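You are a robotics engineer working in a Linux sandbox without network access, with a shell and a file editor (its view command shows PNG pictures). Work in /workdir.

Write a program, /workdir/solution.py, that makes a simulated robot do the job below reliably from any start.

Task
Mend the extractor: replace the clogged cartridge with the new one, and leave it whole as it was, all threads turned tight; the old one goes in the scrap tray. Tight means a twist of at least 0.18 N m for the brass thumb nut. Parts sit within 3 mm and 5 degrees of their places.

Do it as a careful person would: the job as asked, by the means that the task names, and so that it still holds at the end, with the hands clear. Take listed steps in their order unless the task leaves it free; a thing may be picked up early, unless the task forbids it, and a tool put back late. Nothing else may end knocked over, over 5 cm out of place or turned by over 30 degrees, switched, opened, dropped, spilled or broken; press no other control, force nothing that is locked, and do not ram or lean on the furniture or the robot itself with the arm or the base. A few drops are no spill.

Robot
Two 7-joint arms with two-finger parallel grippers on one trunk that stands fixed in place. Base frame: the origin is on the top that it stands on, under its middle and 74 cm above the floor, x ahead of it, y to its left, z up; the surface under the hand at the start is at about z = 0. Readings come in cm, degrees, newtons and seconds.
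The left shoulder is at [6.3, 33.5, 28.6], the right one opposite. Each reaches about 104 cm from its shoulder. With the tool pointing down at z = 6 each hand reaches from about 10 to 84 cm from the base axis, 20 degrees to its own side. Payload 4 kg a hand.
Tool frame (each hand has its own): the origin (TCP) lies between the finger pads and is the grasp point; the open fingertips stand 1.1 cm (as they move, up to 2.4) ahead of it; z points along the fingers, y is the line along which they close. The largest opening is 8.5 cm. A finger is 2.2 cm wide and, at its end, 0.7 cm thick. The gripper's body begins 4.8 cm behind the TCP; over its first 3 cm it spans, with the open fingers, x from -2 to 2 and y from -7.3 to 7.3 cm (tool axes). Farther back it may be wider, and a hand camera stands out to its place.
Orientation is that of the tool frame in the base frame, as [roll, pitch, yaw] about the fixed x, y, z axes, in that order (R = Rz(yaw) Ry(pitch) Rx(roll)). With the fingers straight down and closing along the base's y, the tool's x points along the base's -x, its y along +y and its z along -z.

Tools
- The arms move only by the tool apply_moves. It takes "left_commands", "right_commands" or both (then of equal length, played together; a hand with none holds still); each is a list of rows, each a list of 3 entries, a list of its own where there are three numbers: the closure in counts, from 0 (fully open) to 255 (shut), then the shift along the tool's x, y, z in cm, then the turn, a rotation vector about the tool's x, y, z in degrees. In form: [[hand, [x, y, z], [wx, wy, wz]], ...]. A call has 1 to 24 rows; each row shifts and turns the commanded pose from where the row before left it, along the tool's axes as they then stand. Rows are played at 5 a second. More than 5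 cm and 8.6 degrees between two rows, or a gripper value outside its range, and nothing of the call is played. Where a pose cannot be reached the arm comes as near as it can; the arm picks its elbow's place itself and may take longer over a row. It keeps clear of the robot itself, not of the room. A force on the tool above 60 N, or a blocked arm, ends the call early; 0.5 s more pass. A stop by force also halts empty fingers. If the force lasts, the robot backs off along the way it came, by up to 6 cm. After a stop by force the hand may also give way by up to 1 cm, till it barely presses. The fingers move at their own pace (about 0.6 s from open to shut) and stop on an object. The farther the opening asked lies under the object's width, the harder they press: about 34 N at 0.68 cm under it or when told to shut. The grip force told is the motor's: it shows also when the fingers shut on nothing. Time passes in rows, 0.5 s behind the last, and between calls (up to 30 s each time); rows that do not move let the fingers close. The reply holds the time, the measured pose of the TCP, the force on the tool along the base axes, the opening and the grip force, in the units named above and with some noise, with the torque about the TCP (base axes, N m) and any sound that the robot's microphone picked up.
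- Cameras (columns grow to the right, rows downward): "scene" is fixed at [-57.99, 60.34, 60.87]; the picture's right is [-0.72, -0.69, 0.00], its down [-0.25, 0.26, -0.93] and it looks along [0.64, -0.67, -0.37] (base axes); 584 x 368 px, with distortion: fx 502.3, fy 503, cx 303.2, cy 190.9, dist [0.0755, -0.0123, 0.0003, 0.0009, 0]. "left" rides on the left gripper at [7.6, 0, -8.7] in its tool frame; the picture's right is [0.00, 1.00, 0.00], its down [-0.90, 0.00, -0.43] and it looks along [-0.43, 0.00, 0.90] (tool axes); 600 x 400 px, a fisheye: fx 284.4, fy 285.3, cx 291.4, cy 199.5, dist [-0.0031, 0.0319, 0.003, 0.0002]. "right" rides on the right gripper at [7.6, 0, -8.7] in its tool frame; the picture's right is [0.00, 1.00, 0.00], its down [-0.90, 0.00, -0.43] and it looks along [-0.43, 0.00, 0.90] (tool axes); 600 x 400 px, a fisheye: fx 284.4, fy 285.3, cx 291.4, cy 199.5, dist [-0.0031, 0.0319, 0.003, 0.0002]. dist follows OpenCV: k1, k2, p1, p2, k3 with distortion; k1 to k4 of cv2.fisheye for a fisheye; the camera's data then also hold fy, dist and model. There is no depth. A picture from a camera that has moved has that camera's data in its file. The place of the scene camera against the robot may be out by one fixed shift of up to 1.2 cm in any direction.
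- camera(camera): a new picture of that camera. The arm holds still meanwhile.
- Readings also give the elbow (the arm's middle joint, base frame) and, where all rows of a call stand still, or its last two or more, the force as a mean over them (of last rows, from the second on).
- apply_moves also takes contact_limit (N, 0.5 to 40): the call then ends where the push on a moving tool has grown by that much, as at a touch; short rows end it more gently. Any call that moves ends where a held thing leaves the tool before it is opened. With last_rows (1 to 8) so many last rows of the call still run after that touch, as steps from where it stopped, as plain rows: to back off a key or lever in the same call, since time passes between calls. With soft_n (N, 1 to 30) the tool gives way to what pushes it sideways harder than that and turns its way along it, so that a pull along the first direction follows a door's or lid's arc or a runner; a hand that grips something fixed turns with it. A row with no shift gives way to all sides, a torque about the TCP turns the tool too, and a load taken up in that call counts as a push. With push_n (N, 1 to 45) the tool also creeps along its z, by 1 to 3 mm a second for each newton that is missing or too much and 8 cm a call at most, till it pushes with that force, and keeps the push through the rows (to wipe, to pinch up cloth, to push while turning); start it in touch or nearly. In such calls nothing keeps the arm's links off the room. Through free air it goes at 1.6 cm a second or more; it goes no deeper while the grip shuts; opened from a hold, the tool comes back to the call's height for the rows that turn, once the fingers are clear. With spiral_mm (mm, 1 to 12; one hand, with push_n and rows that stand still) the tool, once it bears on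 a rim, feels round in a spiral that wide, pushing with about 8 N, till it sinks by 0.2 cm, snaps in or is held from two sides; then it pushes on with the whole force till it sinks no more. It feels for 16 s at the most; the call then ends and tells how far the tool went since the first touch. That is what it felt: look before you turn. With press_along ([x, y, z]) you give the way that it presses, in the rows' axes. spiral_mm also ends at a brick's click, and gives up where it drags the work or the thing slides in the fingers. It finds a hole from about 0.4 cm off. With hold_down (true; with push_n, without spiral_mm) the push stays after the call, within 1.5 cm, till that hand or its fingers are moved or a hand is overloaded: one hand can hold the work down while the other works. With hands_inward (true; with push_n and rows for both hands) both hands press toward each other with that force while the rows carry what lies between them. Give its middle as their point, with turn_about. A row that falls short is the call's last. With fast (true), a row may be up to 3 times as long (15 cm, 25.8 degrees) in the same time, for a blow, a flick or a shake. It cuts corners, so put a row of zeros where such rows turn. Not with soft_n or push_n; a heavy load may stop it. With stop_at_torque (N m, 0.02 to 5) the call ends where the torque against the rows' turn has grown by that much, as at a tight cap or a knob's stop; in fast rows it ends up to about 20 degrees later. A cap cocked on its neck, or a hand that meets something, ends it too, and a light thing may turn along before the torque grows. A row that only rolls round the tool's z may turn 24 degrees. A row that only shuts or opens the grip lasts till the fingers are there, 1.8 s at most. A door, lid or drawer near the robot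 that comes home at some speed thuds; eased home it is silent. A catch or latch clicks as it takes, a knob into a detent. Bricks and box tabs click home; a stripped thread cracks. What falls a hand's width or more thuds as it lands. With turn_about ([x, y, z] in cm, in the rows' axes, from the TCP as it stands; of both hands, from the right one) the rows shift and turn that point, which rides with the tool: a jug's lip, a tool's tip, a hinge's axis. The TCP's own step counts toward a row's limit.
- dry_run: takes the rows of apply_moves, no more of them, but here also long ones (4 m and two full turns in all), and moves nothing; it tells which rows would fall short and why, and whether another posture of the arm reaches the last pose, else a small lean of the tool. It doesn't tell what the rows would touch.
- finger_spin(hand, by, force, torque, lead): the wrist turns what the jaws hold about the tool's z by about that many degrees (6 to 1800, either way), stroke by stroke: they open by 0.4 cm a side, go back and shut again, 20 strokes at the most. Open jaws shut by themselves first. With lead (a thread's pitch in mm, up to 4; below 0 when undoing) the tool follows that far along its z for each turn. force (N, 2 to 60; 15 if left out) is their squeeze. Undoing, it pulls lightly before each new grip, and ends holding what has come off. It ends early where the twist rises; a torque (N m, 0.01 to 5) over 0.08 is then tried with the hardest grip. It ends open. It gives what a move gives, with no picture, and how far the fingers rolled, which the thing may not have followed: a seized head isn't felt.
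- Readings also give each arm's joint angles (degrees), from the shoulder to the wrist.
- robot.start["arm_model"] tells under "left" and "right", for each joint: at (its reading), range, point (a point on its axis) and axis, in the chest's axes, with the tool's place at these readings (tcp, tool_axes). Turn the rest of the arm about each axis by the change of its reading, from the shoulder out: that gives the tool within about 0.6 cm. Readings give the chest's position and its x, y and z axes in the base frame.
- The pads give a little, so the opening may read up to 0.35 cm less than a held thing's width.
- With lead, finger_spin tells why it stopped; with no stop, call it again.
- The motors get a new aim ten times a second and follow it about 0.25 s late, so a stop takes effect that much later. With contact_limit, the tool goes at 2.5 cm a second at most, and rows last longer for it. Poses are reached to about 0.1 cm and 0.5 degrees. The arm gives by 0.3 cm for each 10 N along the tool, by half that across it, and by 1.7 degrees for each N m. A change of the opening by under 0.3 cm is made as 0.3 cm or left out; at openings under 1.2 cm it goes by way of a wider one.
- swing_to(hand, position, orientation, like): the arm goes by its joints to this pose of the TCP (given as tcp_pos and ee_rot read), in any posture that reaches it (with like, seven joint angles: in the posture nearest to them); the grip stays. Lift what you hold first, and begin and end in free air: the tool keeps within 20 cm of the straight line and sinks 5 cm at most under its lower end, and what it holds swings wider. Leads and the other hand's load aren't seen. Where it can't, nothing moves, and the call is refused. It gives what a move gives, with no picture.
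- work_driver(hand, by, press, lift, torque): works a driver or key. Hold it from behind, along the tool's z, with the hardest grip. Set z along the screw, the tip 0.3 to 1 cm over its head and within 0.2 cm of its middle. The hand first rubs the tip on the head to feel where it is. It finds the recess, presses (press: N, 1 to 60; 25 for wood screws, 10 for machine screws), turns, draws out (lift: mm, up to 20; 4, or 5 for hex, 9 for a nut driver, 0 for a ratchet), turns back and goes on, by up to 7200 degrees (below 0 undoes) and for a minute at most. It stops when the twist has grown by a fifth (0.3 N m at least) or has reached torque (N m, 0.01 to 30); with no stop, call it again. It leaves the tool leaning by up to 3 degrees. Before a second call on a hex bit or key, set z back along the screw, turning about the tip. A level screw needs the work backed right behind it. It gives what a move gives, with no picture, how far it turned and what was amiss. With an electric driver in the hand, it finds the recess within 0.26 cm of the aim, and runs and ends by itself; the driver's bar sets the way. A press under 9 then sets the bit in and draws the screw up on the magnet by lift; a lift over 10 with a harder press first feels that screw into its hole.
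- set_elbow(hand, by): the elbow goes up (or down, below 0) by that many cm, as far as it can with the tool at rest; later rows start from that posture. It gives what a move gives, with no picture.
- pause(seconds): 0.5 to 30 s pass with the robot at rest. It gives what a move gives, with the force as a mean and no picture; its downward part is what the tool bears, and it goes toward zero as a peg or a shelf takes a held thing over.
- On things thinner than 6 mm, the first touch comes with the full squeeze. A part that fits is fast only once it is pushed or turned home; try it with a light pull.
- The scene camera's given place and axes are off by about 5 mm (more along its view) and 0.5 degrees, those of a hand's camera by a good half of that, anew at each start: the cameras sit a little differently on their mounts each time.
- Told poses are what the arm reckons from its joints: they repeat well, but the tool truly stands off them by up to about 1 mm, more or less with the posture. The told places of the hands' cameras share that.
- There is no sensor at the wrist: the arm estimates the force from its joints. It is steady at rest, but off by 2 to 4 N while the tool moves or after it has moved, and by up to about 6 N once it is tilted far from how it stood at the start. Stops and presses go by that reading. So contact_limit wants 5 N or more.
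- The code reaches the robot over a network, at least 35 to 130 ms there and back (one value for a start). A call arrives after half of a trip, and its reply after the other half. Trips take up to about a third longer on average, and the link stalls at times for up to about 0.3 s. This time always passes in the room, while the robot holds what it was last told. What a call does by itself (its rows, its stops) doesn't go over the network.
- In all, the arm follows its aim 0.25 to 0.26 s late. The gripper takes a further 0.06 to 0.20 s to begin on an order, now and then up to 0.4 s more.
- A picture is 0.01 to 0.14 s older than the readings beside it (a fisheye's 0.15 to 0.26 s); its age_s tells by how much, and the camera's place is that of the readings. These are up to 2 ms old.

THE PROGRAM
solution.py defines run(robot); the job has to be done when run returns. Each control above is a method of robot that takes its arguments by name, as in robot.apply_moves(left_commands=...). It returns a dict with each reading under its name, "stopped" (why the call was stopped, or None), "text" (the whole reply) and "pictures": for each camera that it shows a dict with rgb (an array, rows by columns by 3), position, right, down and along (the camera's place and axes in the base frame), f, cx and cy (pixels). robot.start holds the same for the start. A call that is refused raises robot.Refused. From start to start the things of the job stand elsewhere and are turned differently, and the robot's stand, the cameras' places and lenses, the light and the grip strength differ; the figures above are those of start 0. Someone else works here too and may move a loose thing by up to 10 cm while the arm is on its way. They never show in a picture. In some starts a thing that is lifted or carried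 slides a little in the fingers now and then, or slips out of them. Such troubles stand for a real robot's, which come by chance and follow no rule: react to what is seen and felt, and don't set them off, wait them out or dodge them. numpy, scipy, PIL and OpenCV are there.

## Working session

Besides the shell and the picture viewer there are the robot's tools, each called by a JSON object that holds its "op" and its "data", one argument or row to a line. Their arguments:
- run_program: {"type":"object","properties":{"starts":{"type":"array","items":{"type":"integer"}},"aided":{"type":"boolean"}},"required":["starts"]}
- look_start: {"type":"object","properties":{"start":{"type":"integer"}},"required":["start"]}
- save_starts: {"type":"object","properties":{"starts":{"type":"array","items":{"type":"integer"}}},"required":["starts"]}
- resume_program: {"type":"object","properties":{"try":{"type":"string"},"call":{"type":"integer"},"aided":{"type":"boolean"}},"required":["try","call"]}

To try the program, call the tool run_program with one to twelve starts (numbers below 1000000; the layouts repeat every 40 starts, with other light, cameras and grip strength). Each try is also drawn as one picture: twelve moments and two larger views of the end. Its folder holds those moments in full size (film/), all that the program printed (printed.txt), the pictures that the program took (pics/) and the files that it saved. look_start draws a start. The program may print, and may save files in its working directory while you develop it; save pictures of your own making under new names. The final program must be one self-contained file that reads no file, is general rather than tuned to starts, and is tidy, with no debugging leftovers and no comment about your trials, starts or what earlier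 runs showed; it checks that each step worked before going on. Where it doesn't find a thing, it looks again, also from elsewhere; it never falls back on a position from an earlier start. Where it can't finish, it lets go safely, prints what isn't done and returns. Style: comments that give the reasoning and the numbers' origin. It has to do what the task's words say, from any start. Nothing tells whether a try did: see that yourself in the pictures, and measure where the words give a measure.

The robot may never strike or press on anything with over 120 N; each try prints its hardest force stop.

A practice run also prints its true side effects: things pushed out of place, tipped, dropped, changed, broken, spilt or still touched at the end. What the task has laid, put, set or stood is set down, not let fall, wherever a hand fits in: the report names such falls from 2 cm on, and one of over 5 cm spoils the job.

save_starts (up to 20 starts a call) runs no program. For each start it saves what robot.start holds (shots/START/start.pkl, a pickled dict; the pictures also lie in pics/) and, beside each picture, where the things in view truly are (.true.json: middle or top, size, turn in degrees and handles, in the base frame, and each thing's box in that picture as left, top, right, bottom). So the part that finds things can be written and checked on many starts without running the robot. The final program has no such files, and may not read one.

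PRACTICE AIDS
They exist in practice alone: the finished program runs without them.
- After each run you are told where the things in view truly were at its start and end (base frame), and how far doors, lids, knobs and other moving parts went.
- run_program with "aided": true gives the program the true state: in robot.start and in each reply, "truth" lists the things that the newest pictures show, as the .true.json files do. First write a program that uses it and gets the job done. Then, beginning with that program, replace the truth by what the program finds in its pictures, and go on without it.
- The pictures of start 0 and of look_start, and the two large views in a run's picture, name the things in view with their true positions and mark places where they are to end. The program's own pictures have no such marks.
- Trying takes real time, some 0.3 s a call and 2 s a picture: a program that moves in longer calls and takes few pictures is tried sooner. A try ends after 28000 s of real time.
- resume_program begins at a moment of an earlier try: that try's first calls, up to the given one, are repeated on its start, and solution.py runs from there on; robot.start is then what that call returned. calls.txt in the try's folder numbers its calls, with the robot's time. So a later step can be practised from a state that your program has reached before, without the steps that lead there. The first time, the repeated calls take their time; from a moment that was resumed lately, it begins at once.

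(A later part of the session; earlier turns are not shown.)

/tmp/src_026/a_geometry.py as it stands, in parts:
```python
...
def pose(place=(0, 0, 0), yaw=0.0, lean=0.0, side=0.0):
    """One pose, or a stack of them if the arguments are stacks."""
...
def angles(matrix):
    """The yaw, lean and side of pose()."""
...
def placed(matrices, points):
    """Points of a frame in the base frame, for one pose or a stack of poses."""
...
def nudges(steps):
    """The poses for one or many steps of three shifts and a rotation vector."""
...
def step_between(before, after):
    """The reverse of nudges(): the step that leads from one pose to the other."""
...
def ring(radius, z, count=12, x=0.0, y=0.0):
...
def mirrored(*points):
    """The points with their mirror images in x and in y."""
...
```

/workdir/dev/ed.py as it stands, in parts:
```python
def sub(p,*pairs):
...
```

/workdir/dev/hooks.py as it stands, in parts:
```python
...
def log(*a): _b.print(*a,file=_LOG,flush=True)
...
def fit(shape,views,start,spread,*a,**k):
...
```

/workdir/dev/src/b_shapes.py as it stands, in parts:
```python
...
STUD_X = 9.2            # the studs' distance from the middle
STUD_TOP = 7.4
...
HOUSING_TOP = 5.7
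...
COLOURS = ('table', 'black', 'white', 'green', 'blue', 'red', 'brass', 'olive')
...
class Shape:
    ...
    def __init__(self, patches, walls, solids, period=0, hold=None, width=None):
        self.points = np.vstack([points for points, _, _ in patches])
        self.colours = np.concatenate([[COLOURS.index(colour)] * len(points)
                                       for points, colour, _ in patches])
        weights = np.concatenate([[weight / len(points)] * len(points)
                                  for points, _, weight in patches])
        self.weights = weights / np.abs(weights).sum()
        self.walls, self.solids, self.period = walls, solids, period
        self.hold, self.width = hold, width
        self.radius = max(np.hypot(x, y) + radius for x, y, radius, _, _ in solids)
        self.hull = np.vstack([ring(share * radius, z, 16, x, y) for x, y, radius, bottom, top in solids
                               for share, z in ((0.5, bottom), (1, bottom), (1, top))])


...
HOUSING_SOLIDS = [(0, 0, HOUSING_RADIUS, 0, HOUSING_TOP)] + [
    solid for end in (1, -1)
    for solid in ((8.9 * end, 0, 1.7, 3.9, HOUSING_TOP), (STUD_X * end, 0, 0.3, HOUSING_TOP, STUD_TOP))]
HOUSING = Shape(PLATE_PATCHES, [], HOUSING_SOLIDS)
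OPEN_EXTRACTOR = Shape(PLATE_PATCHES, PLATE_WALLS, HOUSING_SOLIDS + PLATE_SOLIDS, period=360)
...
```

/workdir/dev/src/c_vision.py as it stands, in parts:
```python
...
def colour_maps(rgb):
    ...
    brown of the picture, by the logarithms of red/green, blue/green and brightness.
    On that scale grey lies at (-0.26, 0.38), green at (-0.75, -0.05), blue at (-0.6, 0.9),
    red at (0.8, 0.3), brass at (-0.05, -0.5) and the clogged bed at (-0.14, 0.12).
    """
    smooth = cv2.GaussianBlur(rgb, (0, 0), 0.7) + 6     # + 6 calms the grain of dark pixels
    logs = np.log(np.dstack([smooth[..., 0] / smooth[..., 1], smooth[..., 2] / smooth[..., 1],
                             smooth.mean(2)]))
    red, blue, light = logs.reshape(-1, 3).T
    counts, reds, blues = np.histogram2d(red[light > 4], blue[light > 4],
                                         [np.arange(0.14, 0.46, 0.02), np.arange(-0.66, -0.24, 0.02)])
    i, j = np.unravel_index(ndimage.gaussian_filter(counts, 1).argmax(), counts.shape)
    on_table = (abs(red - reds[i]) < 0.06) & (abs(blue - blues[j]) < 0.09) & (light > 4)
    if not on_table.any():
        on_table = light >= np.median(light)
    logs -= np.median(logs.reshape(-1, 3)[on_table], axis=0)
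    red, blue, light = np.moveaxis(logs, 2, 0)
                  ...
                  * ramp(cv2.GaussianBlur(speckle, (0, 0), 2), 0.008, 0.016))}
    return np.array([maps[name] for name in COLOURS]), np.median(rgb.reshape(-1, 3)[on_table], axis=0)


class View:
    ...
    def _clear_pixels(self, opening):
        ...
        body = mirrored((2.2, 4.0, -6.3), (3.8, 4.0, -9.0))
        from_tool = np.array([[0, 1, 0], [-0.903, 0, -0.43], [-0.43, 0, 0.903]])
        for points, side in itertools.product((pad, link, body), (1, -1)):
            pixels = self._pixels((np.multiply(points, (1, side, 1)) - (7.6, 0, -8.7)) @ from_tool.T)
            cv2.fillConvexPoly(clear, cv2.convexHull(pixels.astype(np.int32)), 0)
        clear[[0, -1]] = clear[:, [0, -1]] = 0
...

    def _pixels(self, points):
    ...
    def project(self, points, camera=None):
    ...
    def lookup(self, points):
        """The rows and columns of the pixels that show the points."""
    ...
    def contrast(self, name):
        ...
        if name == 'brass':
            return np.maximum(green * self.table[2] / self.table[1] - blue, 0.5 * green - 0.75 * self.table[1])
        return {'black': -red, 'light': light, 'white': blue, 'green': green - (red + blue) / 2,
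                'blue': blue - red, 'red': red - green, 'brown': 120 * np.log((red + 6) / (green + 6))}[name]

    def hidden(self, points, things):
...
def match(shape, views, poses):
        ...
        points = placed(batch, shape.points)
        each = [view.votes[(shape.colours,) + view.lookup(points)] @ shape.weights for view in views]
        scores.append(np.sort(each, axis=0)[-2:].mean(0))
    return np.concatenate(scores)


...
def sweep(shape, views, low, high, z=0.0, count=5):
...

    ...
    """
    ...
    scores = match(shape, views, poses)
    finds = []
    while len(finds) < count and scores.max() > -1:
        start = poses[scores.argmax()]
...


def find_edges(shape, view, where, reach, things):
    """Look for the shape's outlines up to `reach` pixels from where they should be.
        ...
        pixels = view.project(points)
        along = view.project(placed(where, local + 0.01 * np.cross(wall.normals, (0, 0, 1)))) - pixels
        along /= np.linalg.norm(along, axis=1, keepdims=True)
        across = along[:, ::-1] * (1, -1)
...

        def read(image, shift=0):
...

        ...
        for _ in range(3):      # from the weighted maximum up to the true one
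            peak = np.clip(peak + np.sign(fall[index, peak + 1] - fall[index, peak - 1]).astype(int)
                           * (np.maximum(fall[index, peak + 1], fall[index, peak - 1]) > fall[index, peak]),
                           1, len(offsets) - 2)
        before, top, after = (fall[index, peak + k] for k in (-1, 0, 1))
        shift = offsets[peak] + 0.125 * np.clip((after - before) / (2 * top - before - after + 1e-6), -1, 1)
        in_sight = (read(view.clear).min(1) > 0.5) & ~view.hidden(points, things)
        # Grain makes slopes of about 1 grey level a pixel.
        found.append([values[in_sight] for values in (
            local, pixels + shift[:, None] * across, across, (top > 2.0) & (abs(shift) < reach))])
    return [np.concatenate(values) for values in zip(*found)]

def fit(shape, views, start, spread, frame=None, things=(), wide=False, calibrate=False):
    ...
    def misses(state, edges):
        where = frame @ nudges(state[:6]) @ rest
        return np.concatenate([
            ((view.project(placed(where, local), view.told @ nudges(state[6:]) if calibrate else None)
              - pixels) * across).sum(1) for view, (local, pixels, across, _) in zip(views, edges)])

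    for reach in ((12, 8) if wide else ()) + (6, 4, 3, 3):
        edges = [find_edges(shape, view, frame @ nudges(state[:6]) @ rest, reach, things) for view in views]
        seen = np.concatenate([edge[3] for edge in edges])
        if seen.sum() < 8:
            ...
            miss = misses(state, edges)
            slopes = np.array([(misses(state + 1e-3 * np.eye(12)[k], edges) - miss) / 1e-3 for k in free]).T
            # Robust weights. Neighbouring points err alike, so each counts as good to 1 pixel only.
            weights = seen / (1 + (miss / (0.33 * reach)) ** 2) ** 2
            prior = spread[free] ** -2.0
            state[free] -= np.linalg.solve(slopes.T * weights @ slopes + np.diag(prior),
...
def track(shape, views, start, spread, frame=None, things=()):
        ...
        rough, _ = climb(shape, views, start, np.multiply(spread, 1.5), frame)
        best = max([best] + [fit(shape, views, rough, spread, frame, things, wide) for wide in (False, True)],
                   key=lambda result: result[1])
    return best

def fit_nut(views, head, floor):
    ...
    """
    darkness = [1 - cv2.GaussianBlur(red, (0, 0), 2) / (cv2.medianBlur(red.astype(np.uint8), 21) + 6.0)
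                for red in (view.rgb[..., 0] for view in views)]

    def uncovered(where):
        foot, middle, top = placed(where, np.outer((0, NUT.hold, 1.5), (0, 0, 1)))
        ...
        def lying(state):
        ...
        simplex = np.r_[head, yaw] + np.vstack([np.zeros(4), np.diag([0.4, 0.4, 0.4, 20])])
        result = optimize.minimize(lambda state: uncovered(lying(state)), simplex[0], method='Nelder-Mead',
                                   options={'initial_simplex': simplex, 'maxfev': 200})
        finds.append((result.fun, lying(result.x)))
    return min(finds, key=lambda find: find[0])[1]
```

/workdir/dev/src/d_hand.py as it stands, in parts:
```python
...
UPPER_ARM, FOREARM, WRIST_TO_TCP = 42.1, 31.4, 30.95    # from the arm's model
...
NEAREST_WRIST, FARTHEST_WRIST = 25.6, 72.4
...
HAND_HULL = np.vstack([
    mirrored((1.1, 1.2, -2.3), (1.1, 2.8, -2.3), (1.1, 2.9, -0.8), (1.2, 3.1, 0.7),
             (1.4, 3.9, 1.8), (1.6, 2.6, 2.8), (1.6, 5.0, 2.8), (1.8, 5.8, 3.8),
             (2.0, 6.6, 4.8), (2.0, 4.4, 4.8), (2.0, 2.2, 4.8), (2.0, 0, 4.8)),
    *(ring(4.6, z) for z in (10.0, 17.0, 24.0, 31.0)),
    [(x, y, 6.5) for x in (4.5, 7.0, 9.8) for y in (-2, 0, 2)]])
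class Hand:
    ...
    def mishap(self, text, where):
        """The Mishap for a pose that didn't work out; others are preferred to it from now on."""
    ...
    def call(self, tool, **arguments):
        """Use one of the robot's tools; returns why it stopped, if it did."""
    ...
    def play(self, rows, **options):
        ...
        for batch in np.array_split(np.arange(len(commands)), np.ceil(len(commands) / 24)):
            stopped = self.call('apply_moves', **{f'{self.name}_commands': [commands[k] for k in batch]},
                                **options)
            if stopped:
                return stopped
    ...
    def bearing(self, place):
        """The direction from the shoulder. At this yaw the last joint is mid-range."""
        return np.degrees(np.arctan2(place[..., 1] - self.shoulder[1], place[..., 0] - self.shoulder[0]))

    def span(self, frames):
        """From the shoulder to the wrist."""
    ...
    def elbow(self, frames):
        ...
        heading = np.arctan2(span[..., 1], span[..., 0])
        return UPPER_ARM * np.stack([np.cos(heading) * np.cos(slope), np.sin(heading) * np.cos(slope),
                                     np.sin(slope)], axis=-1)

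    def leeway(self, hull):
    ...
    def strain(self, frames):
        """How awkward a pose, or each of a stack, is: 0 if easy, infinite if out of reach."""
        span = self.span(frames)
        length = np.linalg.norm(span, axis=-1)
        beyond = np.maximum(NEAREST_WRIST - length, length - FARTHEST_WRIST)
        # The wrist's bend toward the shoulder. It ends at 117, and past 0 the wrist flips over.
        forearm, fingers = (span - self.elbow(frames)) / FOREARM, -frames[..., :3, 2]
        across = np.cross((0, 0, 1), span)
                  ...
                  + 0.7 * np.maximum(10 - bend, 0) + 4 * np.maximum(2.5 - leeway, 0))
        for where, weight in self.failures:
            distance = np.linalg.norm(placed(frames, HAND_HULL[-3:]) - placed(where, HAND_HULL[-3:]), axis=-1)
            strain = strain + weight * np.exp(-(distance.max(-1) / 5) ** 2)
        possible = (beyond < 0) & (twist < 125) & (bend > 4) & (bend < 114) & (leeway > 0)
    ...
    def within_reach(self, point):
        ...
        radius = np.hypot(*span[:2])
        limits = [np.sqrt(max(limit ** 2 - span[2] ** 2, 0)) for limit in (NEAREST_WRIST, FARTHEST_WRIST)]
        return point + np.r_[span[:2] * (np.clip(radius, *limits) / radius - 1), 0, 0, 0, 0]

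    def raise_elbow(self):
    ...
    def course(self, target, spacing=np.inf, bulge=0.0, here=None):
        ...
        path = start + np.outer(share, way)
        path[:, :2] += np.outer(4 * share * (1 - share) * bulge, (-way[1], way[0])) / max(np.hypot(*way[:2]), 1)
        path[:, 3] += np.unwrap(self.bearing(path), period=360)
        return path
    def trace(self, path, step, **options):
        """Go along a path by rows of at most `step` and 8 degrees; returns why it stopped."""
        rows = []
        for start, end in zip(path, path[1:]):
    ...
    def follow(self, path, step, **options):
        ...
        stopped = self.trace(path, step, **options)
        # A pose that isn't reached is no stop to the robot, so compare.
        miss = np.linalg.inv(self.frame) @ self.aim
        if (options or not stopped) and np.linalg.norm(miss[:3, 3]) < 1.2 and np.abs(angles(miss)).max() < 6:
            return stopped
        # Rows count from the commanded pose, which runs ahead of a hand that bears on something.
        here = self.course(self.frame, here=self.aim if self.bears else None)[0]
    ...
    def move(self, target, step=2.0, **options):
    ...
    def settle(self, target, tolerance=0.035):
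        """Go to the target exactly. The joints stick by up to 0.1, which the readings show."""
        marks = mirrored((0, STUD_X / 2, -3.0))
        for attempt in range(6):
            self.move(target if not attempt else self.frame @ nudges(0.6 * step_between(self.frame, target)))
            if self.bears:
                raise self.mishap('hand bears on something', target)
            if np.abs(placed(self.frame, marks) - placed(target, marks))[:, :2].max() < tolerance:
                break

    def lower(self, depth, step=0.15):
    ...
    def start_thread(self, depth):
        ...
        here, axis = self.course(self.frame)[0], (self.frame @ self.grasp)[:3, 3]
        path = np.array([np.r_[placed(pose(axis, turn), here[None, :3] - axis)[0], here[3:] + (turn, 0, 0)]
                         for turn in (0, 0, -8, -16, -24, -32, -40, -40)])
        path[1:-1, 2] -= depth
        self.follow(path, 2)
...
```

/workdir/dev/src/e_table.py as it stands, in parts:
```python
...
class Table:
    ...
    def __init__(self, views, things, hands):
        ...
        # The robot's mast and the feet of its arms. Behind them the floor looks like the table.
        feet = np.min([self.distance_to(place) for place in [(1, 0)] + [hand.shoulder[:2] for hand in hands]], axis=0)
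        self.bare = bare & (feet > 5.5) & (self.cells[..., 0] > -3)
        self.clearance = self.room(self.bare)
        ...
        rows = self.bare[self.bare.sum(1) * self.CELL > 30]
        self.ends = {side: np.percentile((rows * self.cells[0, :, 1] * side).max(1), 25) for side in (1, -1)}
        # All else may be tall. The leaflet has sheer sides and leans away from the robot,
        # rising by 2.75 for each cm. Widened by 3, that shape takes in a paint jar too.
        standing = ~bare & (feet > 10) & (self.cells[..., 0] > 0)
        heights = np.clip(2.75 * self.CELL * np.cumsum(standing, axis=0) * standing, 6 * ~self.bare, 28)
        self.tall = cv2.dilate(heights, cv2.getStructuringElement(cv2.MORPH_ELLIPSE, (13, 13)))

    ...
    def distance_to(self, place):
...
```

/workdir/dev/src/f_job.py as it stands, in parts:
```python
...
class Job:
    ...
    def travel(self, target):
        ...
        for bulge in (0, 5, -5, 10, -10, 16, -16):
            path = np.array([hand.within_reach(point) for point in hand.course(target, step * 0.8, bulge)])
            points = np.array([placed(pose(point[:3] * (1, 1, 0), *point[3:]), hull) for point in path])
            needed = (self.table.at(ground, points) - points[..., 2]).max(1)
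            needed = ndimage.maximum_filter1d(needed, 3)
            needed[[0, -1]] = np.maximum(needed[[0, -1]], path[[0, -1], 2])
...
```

```bash
cd /workdir && sed -n 421,820p dev/src/f_job.py; cat dev/hooks.py; cat dev/ed.py
```

```text
        else:
            yaw = angles(part.pose)[0] + 90 if part.shape.period else 0
        return holding(part.shape, part.pose, yaw + turn, lean)

    def choose_grasp(self, part, goal):
        """The best (hand, turn, lean). Leaning the hand about the line of its pads brings
        the wrist into reach and keeps the grip square; it has to suit both ends of the way."""
        nut, mounted = part.shape is NUT, self.is_mounted(part)
        inside = not nut and apart(part.pose, self.extractor.pose) < 3
        others = [(shape, where) for shape, where in self.things(but=part)
                  if not inside and not mounted and apart(where, part.pose) < 30]
        slanting = 6 < tilt(part.pose) < 174
        options = []
        for hand in self.hands:
            bearing = hand.bearing(part.pose[:3, 3])
            if slanting or part.shape.period:
                turns = range(0, 360, 30 if nut else 180)
            else:
                turns = bearing + np.arange(-120, 121, 30) if nut else bearing + np.arange(-90, 91, 30)
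            leans = range(-36, LEAN_OUT + 1, 2) if nut or slanting else range(-18, 19, 2)
            turning = self.turning(hand, part)[0] if nut and (mounted or goal == IN_PLACE) else 0
            for turn, lean in itertools.product(turns, leans):
                frame = self.grasp_frame(part, turn, lean)
                grasp = np.linalg.inv(frame) @ part.pose
                # The hand comes down to the start of its approach and then moves along its fingers.
                way = frame @ pose(np.outer(np.linspace(0, APPROACH, 5), (0, 0, 1)))
                way = np.array([*way, lifted(way[-1], 1.5), lifted(way[-1], 3), lifted(frame, 5)])
                cost = hand.strain(way).max() + (turning if mounted else 0)
                if np.isinf(cost):
                    continue
                cost += 60 * max(0, 0.3 - distance_from(others, placed(way[:-1], HAND_HULL)).min())
                cost += 30 * max(0, -4 - self.table.headroom(self.table.tall, way).min())
                if nut:     # square grips are best, then those by its faces
                    askew = np.arctan2(abs(grasp[1, 2]), np.hypot(grasp[0, 2], grasp[2, 2]))
                    cost += 5 * askew + 15 * np.sin(2 * askew)
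                    cost += min(0.5 * abs(angle) + 0.7 * np.clip(abs(last_lean) - 18, 0, 25)
                                for last_lean, angle in restings(NUT, grasp))
                elif slanting:      # it is best taken along its own axis
                    cost += tilt(grasp)
                if goal != ASIDE and part.sure:     # if this hand can't get there, the other takes over
                    cost += min(self.delivery(hand, part.shape, grasp, self.goal_pose(part, goal))[0] + turning, 90)
                options.append((cost + 1.5 * (hand is not self.hand), len(options), hand, turn, lean))
        if not options:
            raise GiveUp(f'the {part.name} is out of reach')
        return min(options)[2:]

    def parking(self, part, goal, hand, grasp, reserved=()):
        """The hand's pose that lays the part on a bare spot close by, from where it can go on to its goal."""
        table = self.table
        things = self.things(but=part) + self.blocked + list(reserved)
        room, ground = table.room(table.heights(things, 0) == 0), np.maximum(table.heights(things, 2), table.tall)
        spots = table.cells[::3, ::3][table.clearance[::3, ::3] > 8]
        solids = np.array(part.shape.solids)

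        def awkward(hand):      # an upright hand works and looks best 30 to 62 from its shoulder
            return np.maximum(abs(np.linalg.norm(spots - hand.shoulder[:2], axis=1) - 46) - 16, 0)

        onward = self.goal_pose(part, goal)[:3, 3]
        takers = [other for other in self.hands if goal != ASIDE
                  and other.strain(hand_frame(onward, other.bearing(onward), np.arange(-18, 19, 3), 4)).min() < 20]
        here = (hand.frame if hand.load is part else part.pose)[:2, 3]
        risk = table.at(self.pitfalls(part), np.linspace(spots, [[here], [onward[:2]]], 20)).mean(0)
        detour = (np.linalg.norm(spots - here, axis=1) + 100 * risk.sum(0)
                  + 3 * awkward(hand) + 5 * np.min([awkward(taker) for taker in takers or [hand]], axis=0))
        options = []
        for lean, angle in restings(part.shape, grasp):
            lowest = placed(pose(lean=lean), np.vstack([placed(grasp, part.shape.hull), HAND_HULL]))[:, 2].min()
            for twist in range(-90, 91, 30):
                frames = pose(np.c_[spots, np.full(len(spots), -lowest)], hand.bearing(spots) + twist, lean)
                middles = placed(frames @ grasp, solids[:, :3] * (1, 1, 0))
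                gap = (table.at(room, middles) - solids[:, 2]).min(1)
                margin = (table.at(table.clearance, middles) - solids[:, 2]).min(1)
                stages = [frames]
                if angle:       # to stand it up, it has to be taken again from its head end
                    yaws = np.degrees(np.arctan2(*(frames @ grasp)[:, 1::-1, 2].T))
                    stages.append(hand_frame(middles[:, 0] * (1, 1, 0) + (0, 0, 1.4), yaws, LEAN_OUT))
                headroom = np.min([table.headroom(ground, stage) for stage in stages], axis=0)
                strain = np.max([hand.strain(lifted(stage, up)) for stage in stages for up in (0, 5)], axis=0)
                cost = (detour + 3 * strain + 2 * abs(angle)
                        + 5 * np.maximum((14 if angle else 4) - gap, 0) + 3 * np.maximum(9 - margin, 0))
                cost[(gap < 0.8) | (margin < 1.5) | (headroom < -0.01)] = np.inf
                options.append((cost.min(), len(options), frames[cost.argmin()]))
        if np.isinf(min(options)[0]):
            raise Mishap(f'there is no room to lay the {part.name} down')
        return min(options)[2]

    # Handling

    def bring(self, part, goal):
        """Look, pick up and put down, until the look shows the part at its goal."""
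        for attempt in range(20):
            try:
                if not attempt:
                    self.work_with(self.choose_grasp(part, goal)[0])
                if goal == IN_TRAY:
                    self.locate(self.tray)
                if not part.tight:
                    self.locate(part)
                if self.has_arrived(part, goal):
                    return
                hand, turn, lean = self.choose_grasp(part, goal)
                self.work_with(hand)
                self.pick_up(part, turn, lean)
                self.put_down(part, goal)
            except Mishap as mishap:
                print(mishap)
                self.let_go()
        raise GiveUp(f"the {part.name} can't be put {goal}")

    def let_go(self):
        """Set down whatever the working hand holds, open it and draw it back."""
        hand = self.hand
        try:
            if hand.load:
                hand.shift(3, 0.5, contact_limit=10)
                self.put_aside(hand.load, ASIDE)
        except Mishap as mishap:
            print(mishap)
        try:
            if hand.load:
                hand.load.pose, hand.load.sure = hand.frame @ hand.grasp, False
                hand.lower(hand.load.pose[2, 3] + 0.5, 0.3)
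            hand.release()
            hand.shift(max(LOOK_HEIGHT - hand.frame[2, 3], 3), 1)
            hand.raise_elbow()
        except Mishap as mishap:
            print(mishap)

    def pick_up(self, part, turn, lean):
        hand = self.hand

        def failure(text):      # the part has to be sought again, and taken in another way
            part.sure = False
            hand.failures.append((hand.frame, 10))
            return Mishap(text)

        # Look once more from close by: somebody may have moved it meanwhile.
        self.travel(self.grasp_frame(part, turn, lean) @ pose((0, 0, APPROACH)))
        view = hand.look()
        if self.is_mounted(part):
            self.sight_extractor(view)
        if part.shape is NUT and self.is_mounted(part):
            part.pose = pose(np.r_[self.seat(part)[:2, 3], part.pose[2, 3]])
        elif part.sure and not self.confirm(part, view):
            raise failure(f'the {part.name} is no longer where it was')
        frame = self.grasp_frame(part, turn, lean)
        hand.settle(frame @ pose((0, 0, APPROACH)), 0.06)
        hand.move(frame, 0.3, contact_limit=TOUCH)
        if hand.frame[2, 3] > frame[2, 3] + 0.4:
            raise failure(f'the fingers met something above the {part.name}')
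        hand.settle(frame, 0.06)
        if part.shape is NUT and self.is_mounted(part):
            self.unscrew(part)
        else:
            hand.grip(SHUT)
        if hand.opening < THINNEST or part.sure and abs(hand.opening - part.shape.width) > 0.35:
            raise failure(f'the fingers missed the {part.name}')
        # Closing has brought it midway between the pads.
        hand.load, hand.grasp = part, np.linalg.inv(hand.frame) @ part.pose
        hand.grasp[1, 3] -= hold_point(part.shape, hand.grasp)[1]
        way = np.array([0, 0, 1.5])
        if self.is_mounted(part):       # straight up, out of the housing or off the studs
            way[2] = max(entry_height(part.shape) + 0.9 - part.pose[2, 3], 1.5)
        elif part.shape is NUT and part.pose[2, 3] < 2.5:       # out from under the lugs
            outward = (hold_point(NUT, part.pose) - self.extractor.pose[:3, 3]) * (1, 1, 0)
            way = way / 2 + outward * max(12.5 / np.linalg.norm(outward) - 1, 0)
        if hand.move(pose(way) @ hand.frame, 0.4, contact_limit=12):
            hand.release()
            raise failure(f'the {part.name} is stuck')
        self.inspect_load()

    def put_down(self, part, goal):
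        hand = self.hand
        strain, _ = self.delivery(hand, part.shape, hand.grasp, self.goal_pose(part, goal))
        if goal == ASIDE or not part.sure or np.isinf(strain):
            self.put_aside(part, goal)
        elif goal == IN_TRAY:
            self.put_in_tray(part)
        else:
            self.insert(part)

    def set_down(self, floor):
        """Lower the load until it is felt to rest at this height, and leave it there."""
        hand, part = self.hand, self.hand.load

        def gap():
            return placed(hand.frame @ hand.grasp, part.shape.hull)[:, 2].min() - floor

        if hand.lower(gap() - 0.8, 0.4) < 0.3:
            hand.lower(gap() + 0.8)
        where = hand.frame @ hand.grasp
        if abs(gap()) > (0.5 if part.sure else 0.9):
            self.blocked.append((part.shape, pose(where[:3, 3] * (1, 1, 0))))
            raise Mishap(f'the {part.name} finds nothing level to rest on')
        part.sure = part.sure and tilt(where) < 10
        part.pose = pose(np.r_[where[:2, 3], floor], angles(where)[0]) if part.sure else where
        hand.release()
        hand.shift(3, 1)

    def put_aside(self, part, goal):
        hand = self.hand
        # Room is scarce, so the nuts keep off the spots that the big parts are going to need.
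        reserved = []
        for big in (self.grille, self.prefilter):
            if part.shape is NUT and self.is_mounted(big):
                taker, turn, lean = self.choose_grasp(big, ASIDE)
                grasp = np.linalg.inv(self.grasp_frame(big, turn, lean)) @ big.pose
                reserved.append((big.shape, self.parking(big, ASIDE, taker, grasp, reserved) @ grasp))
        frame = lifted(self.parking(part, goal, hand, hand.grasp, reserved), CARRY_HEIGHT)
        # Leaning far back while it turns, the wrist could flip over: one after the other.
        yaw, lean, _ = angles(frame)
        upright = hand_frame((frame @ pose((0, 0, -HOLD_AHEAD)))[:3, 3], yaw, 0) if lean < -20 else None
        if upright is not None:
            self.travel(upright)
        self.travel(frame)
        self.inspect_load()
        self.set_down(0)
        if upright is not None:
            hand.move(upright)

    def aim_at(self, target, height):
        """The hand's pose that has its load at this height above the target."""
        hand = self.hand
        strain, frame = self.delivery(hand, hand.load.shape, hand.grasp, target)
        if np.isinf(strain):
            raise Mishap(f'the {hand.load.name} has slid too far in the fingers')
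        return lifted(frame, height)

    def put_in_tray(self, part):
        hand = self.hand
        target = self.goal_pose(part, IN_TRAY)
        self.travel(self.aim_at(target, CARRY_HEIGHT))
        view = self.inspect_load()
        # The load hides too much of the tray to measure it, but a move would show: where
        # red is expected and where it is seen overlap by 0.9, and by 0.5 if it is 3 off.
        red = view.votes[COLOURS.index('red')]
        red = red * ~view.silhouette(placed(hand.frame @ hand.grasp, part.shape.hull * 1.04))
        inside, around = (view.silhouette(placed(self.tray.pose, TRAY_EDGES * (size, size, 1))) for size in (1, 1.6))
        if (inside & (red > 0)).sum() < 0.62 * (inside & (red < 0) | around & (red > 0)).sum():
            raise Mishap('the scrap tray is no longer where it was')
        hand.feel_way_to(self.aim_at(target, CARRY_HEIGHT))
        self.set_down(TRAY_FLOOR)

    def insert(self, part):
        """Put the load into the housing or onto the studs, which leave it about 0.1 of play."""
        hand = self.hand
        entry = entry_height(part.shape)
        bottom = THREAD_TOP if part.shape is NUT else part.seat[2, 3]

        def aim(foot):
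            return self.aim_at(self.seat(part), foot - part.seat[2, 3])

        def foot():
            return (hand.frame @ hand.grasp)[2, 3]

        self.travel(aim(entry + 1.0))
        for attempt in range(4):
            # The part and the extractor show in the same picture, so most errors cancel.
            for _ in range(3):
                before = aim(entry + 0.5)
                self.sight_extractor(self.inspect_load())
                hand.settle(aim(entry + 0.5))
                if np.abs(placed(before, HAND_HULL) - placed(aim(entry + 0.5), HAND_HULL)).max() < 0.4:
                    break
            hand.lower(foot() - entry + 0.7, 0.1)
            if foot() > entry - 0.3 and (attempt or part.shape is NUT):
                hand.feel_for_hole()
            if foot() < entry - 0.3:
                hand.lower(max(foot() - bottom, 0) + 0.3, 0.2)
                if part.shape is NUT:
                    hand.start_thread(0.15 + 0.05 * attempt)
                if hand.is_held_fast() if part.shape is NUT else foot() < bottom + 0.25:
                    part.pose = lifted(self.seat(part), bottom - part.seat[2, 3])
                    hand.load = None
                    if part.shape is NUT:
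                        self.screw_on(part)
                    hand.release()
                    hand.rise_to(entry + 5, 1)
                    if part.shape is NUT:
                        self.check_seated(part)
                    return
            hand.shift(entry + 1.0 - foot(), 0.4)
        part.sure = False
        raise Mishap(f"the {part.name} won't go into its place")

    # Turning the nuts. The hand turns about the stud itself, so it may lean meanwhile.

    def stroke(self, nut, closure, twist, lean):
        """Set the fingers, then turn round the stud to `twist` from the bearing."""
        hand = self.hand
        # Rows count from the commanded pose, and a gripped nut holds the hand a little off it.
        here = hand.aim if hand.closure >= FIRMLY else hand.frame
        if closure != hand.closure:
            hand.grip(closure)
            self.centre(nut)
        start, end = hand.course(holding(NUT, nut.pose, hand.bearing(nut.pose[:3, 3]) + twist, lean), here=here)
        path = np.linspace(start, end, 2 + int(np.abs(end - start)[3:].sum() / 8))
        arc = np.array([holding(NUT, nut.pose, *turn)[:3, 3] for turn in path[:, 3:5]])
        path[:, :3] = arc + np.outer(np.linspace(1, 0, len(path)), start[:3] - arc[0])
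        hand.follow(path, 2)
        self.centre(nut)

    def centre(self, nut):
        """The arm gives until a gripped nut is midway between the pads. Felt in two
        directions, this puts the stud right to about 0.02."""
        hand = self.hand
        if hand.closure >= FIRMLY and hand.opening > NUT.width - 0.3:
            aside = hold_point(NUT, np.linalg.inv(hand.frame) @ nut.pose)[1]
            nut.pose[:2, 3] -= aside * hand.frame[:2, 1]

    def unscrew(self, nut):
        """Turn the nut until a light pull lifts it; it stays in the fingers."""
        hand = self.hand
        _, lean = self.turning(hand, nut)
        for _ in range(10 * 180 // STROKE):     # the thread has a good 6 turns
            self.stroke(nut, OFF_NUT, -STROKE, lean)
            nut.pose[2, 3] = min(nut.pose[2, 3] + PITCH * STROKE / 180, THREAD_TOP)
            self.stroke(nut, SHUT, STROKE, lean)
            if abs(hand.opening - NUT.width) > 0.35:
                return
            if nut.pose[2, 3] > THREAD_TOP - 1.5 * PITCH and not hand.is_held_fast():
                nut.pose[2, 3] += 0.35
                return
            hand.raise_elbow()
        raise Mishap(f"the {nut.name} doesn't come off")

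    def screw_on(self, nut):
        """Run the nut down and tighten it. The grip limits the twist, so the thread is safe."""
        hand = self.hand
        _, lean = self.turning(hand, nut)
        seated = nut.seat[2, 3]
        twists = []
        for _ in range(9 * 180 // STROKE):
            self.stroke(nut, OFF_NUT, STROKE, lean)
            nut.pose[2, 3] = max(nut.pose[2, 3] - PITCH * STROKE / 180, seated)
            self.stroke(nut, FIRMLY, -STROKE, lean)
            hand.raise_elbow()
            if nut.pose[2, 3] < seated + 0.1 * PITCH:
                # If it has stopped but the twist is in doubt, grip harder and take the mean.
                twist = self.twist_borne(nut, SHUT if twists else FIRMLY, lean)
                twists = twists + [twist] if twist else []
                if twists and np.mean(twists) > TIGHT + TWIST_DOUBT / np.sqrt(len(twists)):
                    print(f'the {nut.name} bears a twist of {np.mean(twists):.2f} N m')
                    return
        raise Mishap(f"the {nut.name} doesn't tighten")

    def twist_borne(self, nut, grip, lean):
        """Turn on by small steps; returns the twist under which the nut stands still, or 0.

        Pads that slip round the nut ride over its ridges, which opens them by 0.2. The
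        torque reading scatters by 0.1 and has an offset that depends on the way the joints
        turn, so the open hand makes the same turn for comparison.
        """
        hand = self.hand

        def turn(closure):
            self.stroke(nut, OFF_NUT, STROKE, lean)
            readings = []
            for twist in range(STROKE - 5, -STROKE, -5):
                self.stroke(nut, closure, twist, lean)
                readings.append((hand.opening, hand.reading('wrist_torque')[2]))
            return np.array(readings).T

        openings, torques = turn(grip)
        if (openings - np.minimum.accumulate(openings)).max() < 0.1:
            return 0
        return np.sort(torques)[-3:].mean() - turn(OFF_NUT)[1].mean()

    def check_seated(self, nut):
        """A nut that binds on its way down would feel tight too, so measure its height."""
        views = self.look_around(hold_point(NUT, nut.pose), CLOSE_HEIGHT)
        nut.pose, share = fit(NUT, views, nut.pose, (0.3, 0.3, 0.5, 0, 0, 0), things=self.hiding(nut), wide=True)
        nut.tight = share > 0.5 and nut.pose[2, 3] < nut.seat[2, 3] + 0.3


def run(robot):
    job = Job(robot)
    steps = job.steps()
    try:
        while steps:
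            steps[0][1]()
            print('done:', steps.pop(0)[0])
    except Exception as trouble:    # whatever it is, the hands have to end up empty and clear
        print(f'Stopped: {trouble}. Not done: ' + '; '.join(name for name, _ in steps))
        if job.hand:
            job.let_go()
    if job.hand:
        try:
            job.rest(job.hand)
        except Mishap as mishap:
            print(mishap)


# ---- dev hooks
import pickle, time as _time, sys as _sys, traceback as _tb, builtins as _b
import warnings; warnings.filterwarnings('ignore',message='Gimbal')
np.set_printoptions(suppress=True,precision=2,linewidth=220)
_LOG=open('log.txt','w'); _S={'n':0,'truth':[],'views':[],'job':None,'t':0}
def log(*a): _b.print(*a,file=_LOG,flush=True)
def print(*a):
    log('>>>',*a)
    if str(a[0]).startswith('Stopped'): log(_tb.format_exc())
    _S['p']=_S.get('p',0)+(not str(a[0]).startswith('done'))
    if not str(a[0]).startswith('done') and (_S['p']<=_S.get('max',7) or str(a[0]).startswith('Stopped')): _b.print('[%d]'%_S['n'],str(a[0])[:90])
def _sh(T): return np.r_[T[:3,3],angles(T)]
_call=Hand.call
def _c(self,tool,**k):
    _S['n']+=1
    try: return _call(self,tool,**k)
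    finally:
        r=self.readings; _S['t']=r['time']; rows=k.get(self.name+'_commands',[])
        ex=[l for l in r['text'].split('\n') if not l.startswith(('left_','right_','chest','time')) and 'joints allow' not in l]
        log('  %d %s %s n%d c%d %s t%.0f'%(_S['n'],self.name[0],tool[:5],len(rows),self.closure,[x for x in k if 'comm' not in x and x not in('hand','seconds')] or '',r['time']),_sh(self.frame),'F',self.reading('ft_force'),'Mz',self.reading('wrist_torque')[2],'w',self.opening,self.reading('grasp_force'),'el%.0f'%self.reading('elbow')[2],'q567 %.0f %.0f %.0f'%tuple(self.reading('joint angles')[4:]),[e[:150] for e in ex] or '')
Hand.call=_c
class _Proxy:
    def __init__(s,r): s._r=r
    def __getattr__(s,k): return getattr(s._r,k)
    def camera(s,**k):
        r=s._r.camera(**k); _S['n']+=1; _S['truth']=r.get('truth',[]); _S['pic']=r['pictures'][k['camera']]; return r
_look=Hand.look
def _l(self):
    v=_look(self); v.n=_S['n']; j=_S['job']
    _S['views'].append(dict(n=v.n,hand=self.name,opening=self.opening,frame=self.frame,mount=self.mount.copy(),truth=_S['truth'],load=self.load and self.load.name,grasp=self.grasp.copy(),
        poses={t.name:None if t.pose is None else t.pose.copy() for t in j.loose+[j.extractor]},caller=_sys._getframe(1).f_code.co_name))
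    log('  %d LOOK %s'%(v.n,self.name)); return v
Hand.look=_l
def _truth(name,T,shape):
    key={'first nut':'nut','second nut':'nut','old cartridge':'clogged','new cartridge':'new','scrap tray':'tray'}.get(name,name)
    c=[t for t in _S['truth'] if (key in t['name'] or (key=='clogged' and 'old' in t['name'])) and 'centre' in t]
    if not c: return ''
    mid=placed(T,np.array([[0,0,max(s[4] for s in shape.solids)/2]]))[0]
    t=min(c,key=lambda t:np.linalg.norm(t['centre']-mid))
    return 'TRUE %s y%s t%s ERR %s'%(t['centre'],t['yaw'],t['tilt'],mid-t['centre'])
_names={id(v):k for k,v in list(globals().items()) if isinstance(v,Shape)}
_fit=fit
def fit(shape,views,start,spread,*a,**k):
    T,q=_fit(shape,views,start,spread,*a,**k); log('    fit',_names[id(shape)],_sys._getframe(1).f_code.co_name,_sh(T),'share %.2f'%q,'moved',_sh(T)-_sh(start),('mount %s'%_sh(views[0].hand.mount)) if k.get('calibrate') else ''); return T,q
_climb=climb
def climb(shape,views,start,*a,**k):
    T,q=_climb(shape,views,start,*a,**k); c=_sys._getframe(1).f_code.co_name
    if c!='sweep' or _sys._getframe(2).f_code.co_name in('survey','put_in_tray'): log('    climb',_names[id(shape)],c,_sh(T),'score %.2f'%q)
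    return T,q
def _wrap(name):
    f=getattr(Job,name)
    def g(self,*a,**k):
        d=[getattr(x,'name',x) for x in a if not isinstance(x,(np.ndarray,View,list))]
        if name not in('confirm','inspect_load','choose_grasp'): log('#',name,*d)
        r=f(self,*a,**k)
        if name in('locate','confirm','check_seated'): log('   =',name,a[0].name,_sh(a[0].pose),r,_truth(a[0].name,a[0].pose,a[0].shape))
        if name=='inspect_load': h=self.hand; log('   = load',h.load.name,'G',_sh(h.grasp),'P',_sh(h.frame@h.grasp),_truth(h.load.name,h.frame@h.grasp,h.load.shape))
        if name=='choose_grasp': log('   = grasp',r[0].name,np.round(r[1:],1))
        if name=='twist_borne': log('   = twist',r)
        if name=='survey':
            im=np.dstack([self.table.tall*8,self.table.bare*120+np.minimum(self.table.clearance*8,130),np.zeros_like(self.table.tall)]); cv2.imwrite('map.png',im.astype(np.uint8)[::-1,::-1]); pickle.dump(self.table.bare,open('bare.pkl','wb'))
        return r
    setattr(Job,name,g)
for _n in 'survey bring locate confirm inspect_load choose_grasp pick_up put_aside put_in_tray insert unscrew screw_on twist_borne check_seated examine_nut let_go rest set_down'.split(): _wrap(_n)
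_init=Job.__init__
def _i(self,robot): _init(self,robot); _S['job']=self
Job.__init__=_i
_run=run
def run(robot):
    t=_time.process_time()
    try: _run(_Proxy(robot))
    except Exception: log(_tb.format_exc()); _b.print(_tb.format_exc()[-600:])
    finally: pickle.dump(_S['views'],open('views.pkl','wb')); _b.print('cpu %.0f'%(_time.process_time()-t))
def sub(p,*pairs):
    p='dev/src/'+p; s=open(p).read()
    for a,b in pairs:
        assert s.count(a)==1,(p,a,s.count(a))
        s=s.replace(a,b)
    open(p,'w').write(s)
def between(p,a,b,new):
    p='dev/src/'+p; s=open(p).read(); i=s.index(a); j=s.index(b,i+1); open(p,'w').write(s[:i]+new+s[j:])
A,B,C,D,E,F='a_geometry.py b_shapes.py c_vision.py d_hand.py e_table.py f_job.py'.split()
```

```bash
cd /workdir && cp -r dev/src /tmp/src_030 && awk 'length>100 {print FILENAME":"FNR": "length}' dev/src/*.py | wc -l; which black yapf autopep8 flake8 pyflakes pylint ruff; python3 -c "import pyflakes" ; python3 --version; ls runs | tail -3
```

```text
71
Python 3.13.15
029_start4
029_start5
029_start9which: no black in (/usr/local/sbin:/usr/local/bin:/usr/sbin:/usr/bin:/sbin:/bin)
which: no yapf in (/usr/local/sbin:/usr/local/bin:/usr/sbin:/usr/bin:/sbin:/bin)
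which: no autopep8 in (/usr/local/sbin:/usr/local/bin:/usr/sbin:/usr/bin:/sbin:/bin)
which: no flake8 in (/usr/local/sbin:/usr/local/bin:/usr/sbin:/usr/bin:/sbin:/bin)
which: no pyflakes in (/usr/local/sbin:/usr/local/bin:/usr/sbin:/usr/bin:/sbin:/bin)
which: no pylint in (/usr/local/sbin:/usr/local/bin:/usr/sbin:/usr/bin:/sbin:/bin)
which: no ruff in (/usr/local/sbin:/usr/local/bin:/usr/sbin:/usr/bin:/sbin:/bin)
Traceback (most recent call last):
  File "<string>", line 1, in <module>
    import pyflakes
ModuleNotFoundError: No module named 'pyflakes'
```

```bash
cd /workdir && cat > /tmp/tidy1.py <<'EOF'
exec(open('dev/ed.py').read())
sub(B,
("""        self.hull = np.vstack([ring(share * radius, z, 16, x, y) for x, y, radius, bottom, top in solids
""","""        self.hull = np.vstack([ring(share * radius, z, 16, x, y)
                               for x, y, radius, bottom, top in solids
"""),
("""    solid for end in (1, -1)
    for solid in ((8.9 * end, 0, 1.7, 3.9, HOUSING_TOP), (STUD_X * end, 0, 0.3, HOUSING_TOP, STUD_TOP))]
""","""    solid for end in (1, -1) for solid in ((8.9 * end, 0, 1.7, 3.9, HOUSING_TOP),
                                           (STUD_X * end, 0, 0.3, HOUSING_TOP, STUD_TOP))]
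"""),
)
sub(C,
("""    counts, reds, blues = np.histogram2d(red[light > 4], blue[light > 4],
                                         [np.arange(0.14, 0.46, 0.02), np.arange(-0.66, -0.24, 0.02)])
""","""    browns = [np.arange(0.14, 0.46, 0.02), np.arange(-0.66, -0.24, 0.02)]
    counts, reds, blues = np.histogram2d(red[light > 4], blue[light > 4], browns)
"""),
("""    return np.array([maps[name] for name in COLOURS]), np.median(rgb.reshape(-1, 3)[on_table], axis=0)
""","""    table = np.median(rgb.reshape(-1, 3)[on_table], axis=0)
    return np.array([maps[name] for name in COLOURS]), table
"""),
("""        from_tool = np.array([[0, 1, 0], [-0.903, 0, -0.43], [-0.43, 0, 0.903]])
        for points, side in itertools.product((pad, link, body), (1, -1)):
            pixels = self._pixels((np.multiply(points, (1, side, 1)) - (7.6, 0, -8.7)) @ from_tool.T)
""","""        # The camera's place and axes in the tool frame, as the robot's data give them.
        eye, axes = (7.6, 0, -8.7), np.array([[0, 1, 0], [-0.903, 0, -0.43], [-0.43, 0, 0.903]])
        for points, side in itertools.product((pad, link, body), (1, -1)):
            pixels = self._pixels((np.multiply(points, (1, side, 1)) - eye) @ axes.T)
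"""),
("""            return np.maximum(green * self.table[2] / self.table[1] - blue, 0.5 * green - 0.75 * self.table[1])
        return {'black': -red, 'light': light, 'white': blue, 'green': green - (red + blue) / 2,
                'blue': blue - red, 'red': red - green, 'brown': 120 * np.log((red + 6) / (green + 6))}[name]
""","""            # Yellower than the table or, where it gleams, more than half as bright again.
            return np.maximum(green * self.table[2] / self.table[1] - blue,
                              0.5 * green - 0.75 * self.table[1])
        return {'black': -red, 'light': light, 'white': blue, 'green': green - (red + blue) / 2,
                'blue': blue - red, 'red': red - green,
                'brown': 120 * np.log((red + 6) / (green + 6))}[name]
"""),
("""        each = [view.votes[(shape.colours,) + view.lookup(points)] @ shape.weights for view in views]
""","""        each = [view.votes[(shape.colours,) + view.lookup(points)] @ shape.weights
                for view in views]
"""),
("""        along = view.project(placed(where, local + 0.01 * np.cross(wall.normals, (0, 0, 1)))) - pixels
""","""        tangents = np.cross(wall.normals, (0, 0, 1))
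        along = view.project(placed(where, local + 0.01 * tangents)) - pixels
"""),
("""            peak = np.clip(peak + np.sign(fall[index, peak + 1] - fall[index, peak - 1]).astype(int)
                           * (np.maximum(fall[index, peak + 1], fall[index, peak - 1]) > fall[index, peak]),
                           1, len(offsets) - 2)
        before, top, after = (fall[index, peak + k] for k in (-1, 0, 1))
        shift = offsets[peak] + 0.125 * np.clip((after - before) / (2 * top - before - after + 1e-6), -1, 1)
""","""            before, top, after = (fall[index, peak + k] for k in (-1, 0, 1))
            uphill = np.sign(after - before).astype(int) * (np.maximum(before, after) > top)
            peak = np.clip(peak + uphill, 1, len(offsets) - 2)
        before, top, after = (fall[index, peak + k] for k in (-1, 0, 1))
        vertex = np.clip((after - before) / (2 * top - before - after + 1e-6), -1, 1)
        shift = offsets[peak] + 0.125 * vertex      # of a parabola through the three samples
"""),
("""        return np.concatenate([
            ((view.project(placed(where, local), view.told @ nudges(state[6:]) if calibrate else None)
              - pixels) * across).sum(1) for view, (local, pixels, across, _) in zip(views, edges)])
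""","""        cameras = [view.told @ nudges(state[6:]) if calibrate else None for view in views]
        return np.concatenate([
            ((view.project(placed(where, local), camera) - pixels) * across).sum(1)
            for view, camera, (local, pixels, across, _) in zip(views, cameras, edges)])
"""),
("""        edges = [find_edges(shape, view, frame @ nudges(state[:6]) @ rest, reach, things) for view in views]
""","""        where = frame @ nudges(state[:6]) @ rest
        edges = [find_edges(shape, view, where, reach, things) for view in views]
"""),
("""            slopes = np.array([(misses(state + 1e-3 * np.eye(12)[k], edges) - miss) / 1e-3 for k in free]).T
            # Robust weights. Neighbouring points err alike, so each counts as good to 1 pixel only.
""","""            slopes = np.array([(misses(state + 1e-3 * np.eye(12)[k], edges) - miss) / 1e-3
                               for k in free]).T
            # Robust weights. Neighbouring points err alike, so each is good to 1 pixel only.
"""),
("""        best = max([best] + [fit(shape, views, rough, spread, frame, things, wide) for wide in (False, True)],
                   key=lambda result: result[1])
""","""        others = [fit(shape, views, rough, spread, frame, things, wide) for wide in (False, True)]
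        best = max([best] + others, key=lambda result: result[1])
"""),
("""    darkness = [1 - cv2.GaussianBlur(red, (0, 0), 2) / (cv2.medianBlur(red.astype(np.uint8), 21) + 6.0)
                for red in (view.rgb[..., 0] for view in views)]
""","""    darkness = [
        1 - cv2.GaussianBlur(red, (0, 0), 2) / (cv2.medianBlur(red.astype(np.uint8), 21) + 6.0)
        for red in (view.rgb[..., 0] for view in views)]
"""),
("""        result = optimize.minimize(lambda state: uncovered(lying(state)), simplex[0], method='Nelder-Mead',
                                   options={'initial_simplex': simplex, 'maxfev': 200})
""","""        result = optimize.minimize(
            lambda state: uncovered(lying(state)), simplex[0], method='Nelder-Mead',
            options={'initial_simplex': simplex, 'maxfev': 200})
"""),
("""    finds = []
    for yaw, lean, height in [(0, 0, 1.0)""","""    # The height is that of the head's middle; both edges touch the floor at a lean of 41.
    finds = []
    for yaw, lean, height in [(0, 0, 1.0)"""),
)
sub(D,
("""            stopped = self.call('apply_moves', **{f'{self.name}_commands': [commands[k] for k in batch]},
                                **options)
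""","""            arguments = {f'{self.name}_commands': [commands[k] for k in batch], **options}
            stopped = self.call('apply_moves', **arguments)
"""),
("""        return np.degrees(np.arctan2(place[..., 1] - self.shoulder[1], place[..., 0] - self.shoulder[0]))
""","""        return np.degrees(np.arctan2(place[..., 1] - self.shoulder[1],
                                     place[..., 0] - self.shoulder[0]))
"""),
("""        return UPPER_ARM * np.stack([np.cos(heading) * np.cos(slope), np.sin(heading) * np.cos(slope),
                                     np.sin(slope)], axis=-1)
""","""        return UPPER_ARM * np.stack([np.cos(heading) * np.cos(slope),
                                     np.sin(heading) * np.cos(slope), np.sin(slope)], axis=-1)
"""),
("""        \"\"\"How awkward a pose, or each of a stack, is: 0 if easy, infinite if out of reach.\"\"\"
""","""        \"\"\"How awkward a pose, or each of a stack, is: 0 if easy, infinite if out of reach.

        The weights only rank poses. On their scale a lean of 10 degrees, or standing right
        at a limit of the arm, is about 5; where something has gone wrong, it is 10 to 30.
        \"\"\"
"""),
("""        for where, weight in self.failures:
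            distance = np.linalg.norm(placed(frames, HAND_HULL[-3:]) - placed(where, HAND_HULL[-3:]), axis=-1)
""","""        camera = HAND_HULL[-3:]     # far off the hand's axis, so its place shows a turn too
        for where, weight in self.failures:
            distance = np.linalg.norm(placed(frames, camera) - placed(where, camera), axis=-1)
"""),
("""        limits = [np.sqrt(max(limit ** 2 - span[2] ** 2, 0)) for limit in (NEAREST_WRIST, FARTHEST_WRIST)]
""","""        limits = [np.sqrt(max(limit ** 2 - span[2] ** 2, 0))
                  for limit in (NEAREST_WRIST, FARTHEST_WRIST)]
"""),
("""        path[:, :2] += np.outer(4 * share * (1 - share) * bulge, (-way[1], way[0])) / max(np.hypot(*way[:2]), 1)
""","""        sideways = np.array([-way[1], way[0]]) / max(np.hypot(*way[:2]), 1)
        path[:, :2] += np.outer(4 * share * (1 - share) * bulge, sideways)
"""),
("""        \"\"\"Go along a path by rows of at most `step` and 8 degrees; returns why it stopped.\"\"\"
""","""        \"\"\"Go along a path by rows of at most `step` and under the 8.6 degrees that a row
        may turn; returns why it stopped.\"\"\"
"""),
("""        # A pose that isn't reached is no stop to the robot, so compare.
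        miss = np.linalg.inv(self.frame) @ self.aim
        if (options or not stopped) and np.linalg.norm(miss[:3, 3]) < 1.2 and np.abs(angles(miss)).max() < 6:
            return stopped
""","""        # A pose that isn't reached is no stop to the robot, so compare. The limits are
        # about twice what the arm gives under the job's own pushes and twists.
        miss = np.linalg.inv(self.frame) @ self.aim
        arrived = np.linalg.norm(miss[:3, 3]) < 1.2 and np.abs(angles(miss)).max() < 6
        if arrived and (options or not stopped):
            return stopped
"""),
("""        marks = mirrored((0, STUD_X / 2, -3.0))
        for attempt in range(6):
            self.move(target if not attempt else self.frame @ nudges(0.6 * step_between(self.frame, target)))
            if self.bears:
                raise self.mishap('hand bears on something', target)
            if np.abs(placed(self.frame, marks) - placed(target, marks))[:, :2].max() < tolerance:
                break
""","""        marks, goal = mirrored((0, STUD_X / 2, -3.0)), target
        for _ in range(6):
            self.move(goal)
            if self.bears:
                raise self.mishap('hand bears on something', target)
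            if np.abs(placed(self.frame, marks) - placed(target, marks))[:, :2].max() < tolerance:
                break
            # A joint that comes unstuck overshoots, so only a part of the rest is asked for.
            goal = self.frame @ nudges(0.6 * step_between(self.frame, target))
"""),
("""        path = np.array([np.r_[placed(pose(axis, turn), here[None, :3] - axis)[0], here[3:] + (turn, 0, 0)]
                         for turn in (0, 0, -8, -16, -24, -32, -40, -40)])
""","""        path = np.array([
            np.r_[placed(pose(axis, turn), here[None, :3] - axis)[0], here[3:] + (turn, 0, 0)]
            for turn in (0, 0, -8, -16, -24, -32, -40, -40)])
"""),
)
sub(E,
("""        feet = np.min([self.distance_to(place) for place in [(1, 0)] + [hand.shoulder[:2] for hand in hands]], axis=0)
""","""        posts = [(1, 0)] + [hand.shoulder[:2] for hand in hands]
        feet = np.min([self.distance_to(place) for place in posts], axis=0)
"""),
("""        self.ends = {side: np.percentile((rows * self.cells[0, :, 1] * side).max(1), 25) for side in (1, -1)}
""","""        self.ends = {side: np.percentile((rows * self.cells[0, :, 1] * side).max(1), 25)
                     for side in (1, -1)}
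"""),
("""        heights = np.clip(2.75 * self.CELL * np.cumsum(standing, axis=0) * standing, 6 * ~self.bare, 28)
""","""        heights = 2.75 * self.CELL * np.cumsum(standing, axis=0) * standing
        heights = np.clip(heights, 6 * ~self.bare, 28)
"""),
)
EOF
python3 /tmp/tidy1.py && awk 'length>100 {print FILENAME":"FNR": "length}' dev/src/[a-e]*.py; grep -n "Refused\|bears\b" dev/src/*.py | head; grep -n "settle" runs/029_start0/log.txt | head -2
```

```text
dev/src/b_shapes.py:132:# The base plate is longer on the side that bears the lettering.
dev/src/d_hand.py:58:    def bears(self):
dev/src/d_hand.py:71:        except self.robot.Refused as refusal:
dev/src/d_hand.py:211:        # Rows count from the commanded pose, which runs ahead of a hand that bears on something.
dev/src/d_hand.py:212:        here = self.course(self.frame, here=self.aim if self.bears else None)[0]
dev/src/d_hand.py:243:            if self.bears:
dev/src/d_hand.py:244:                raise self.mishap('hand bears on something', target)
dev/src/f_job.py:763:                    print(f'the {nut.name} bears a twist of {np.mean(twists):.2f} N m')
```

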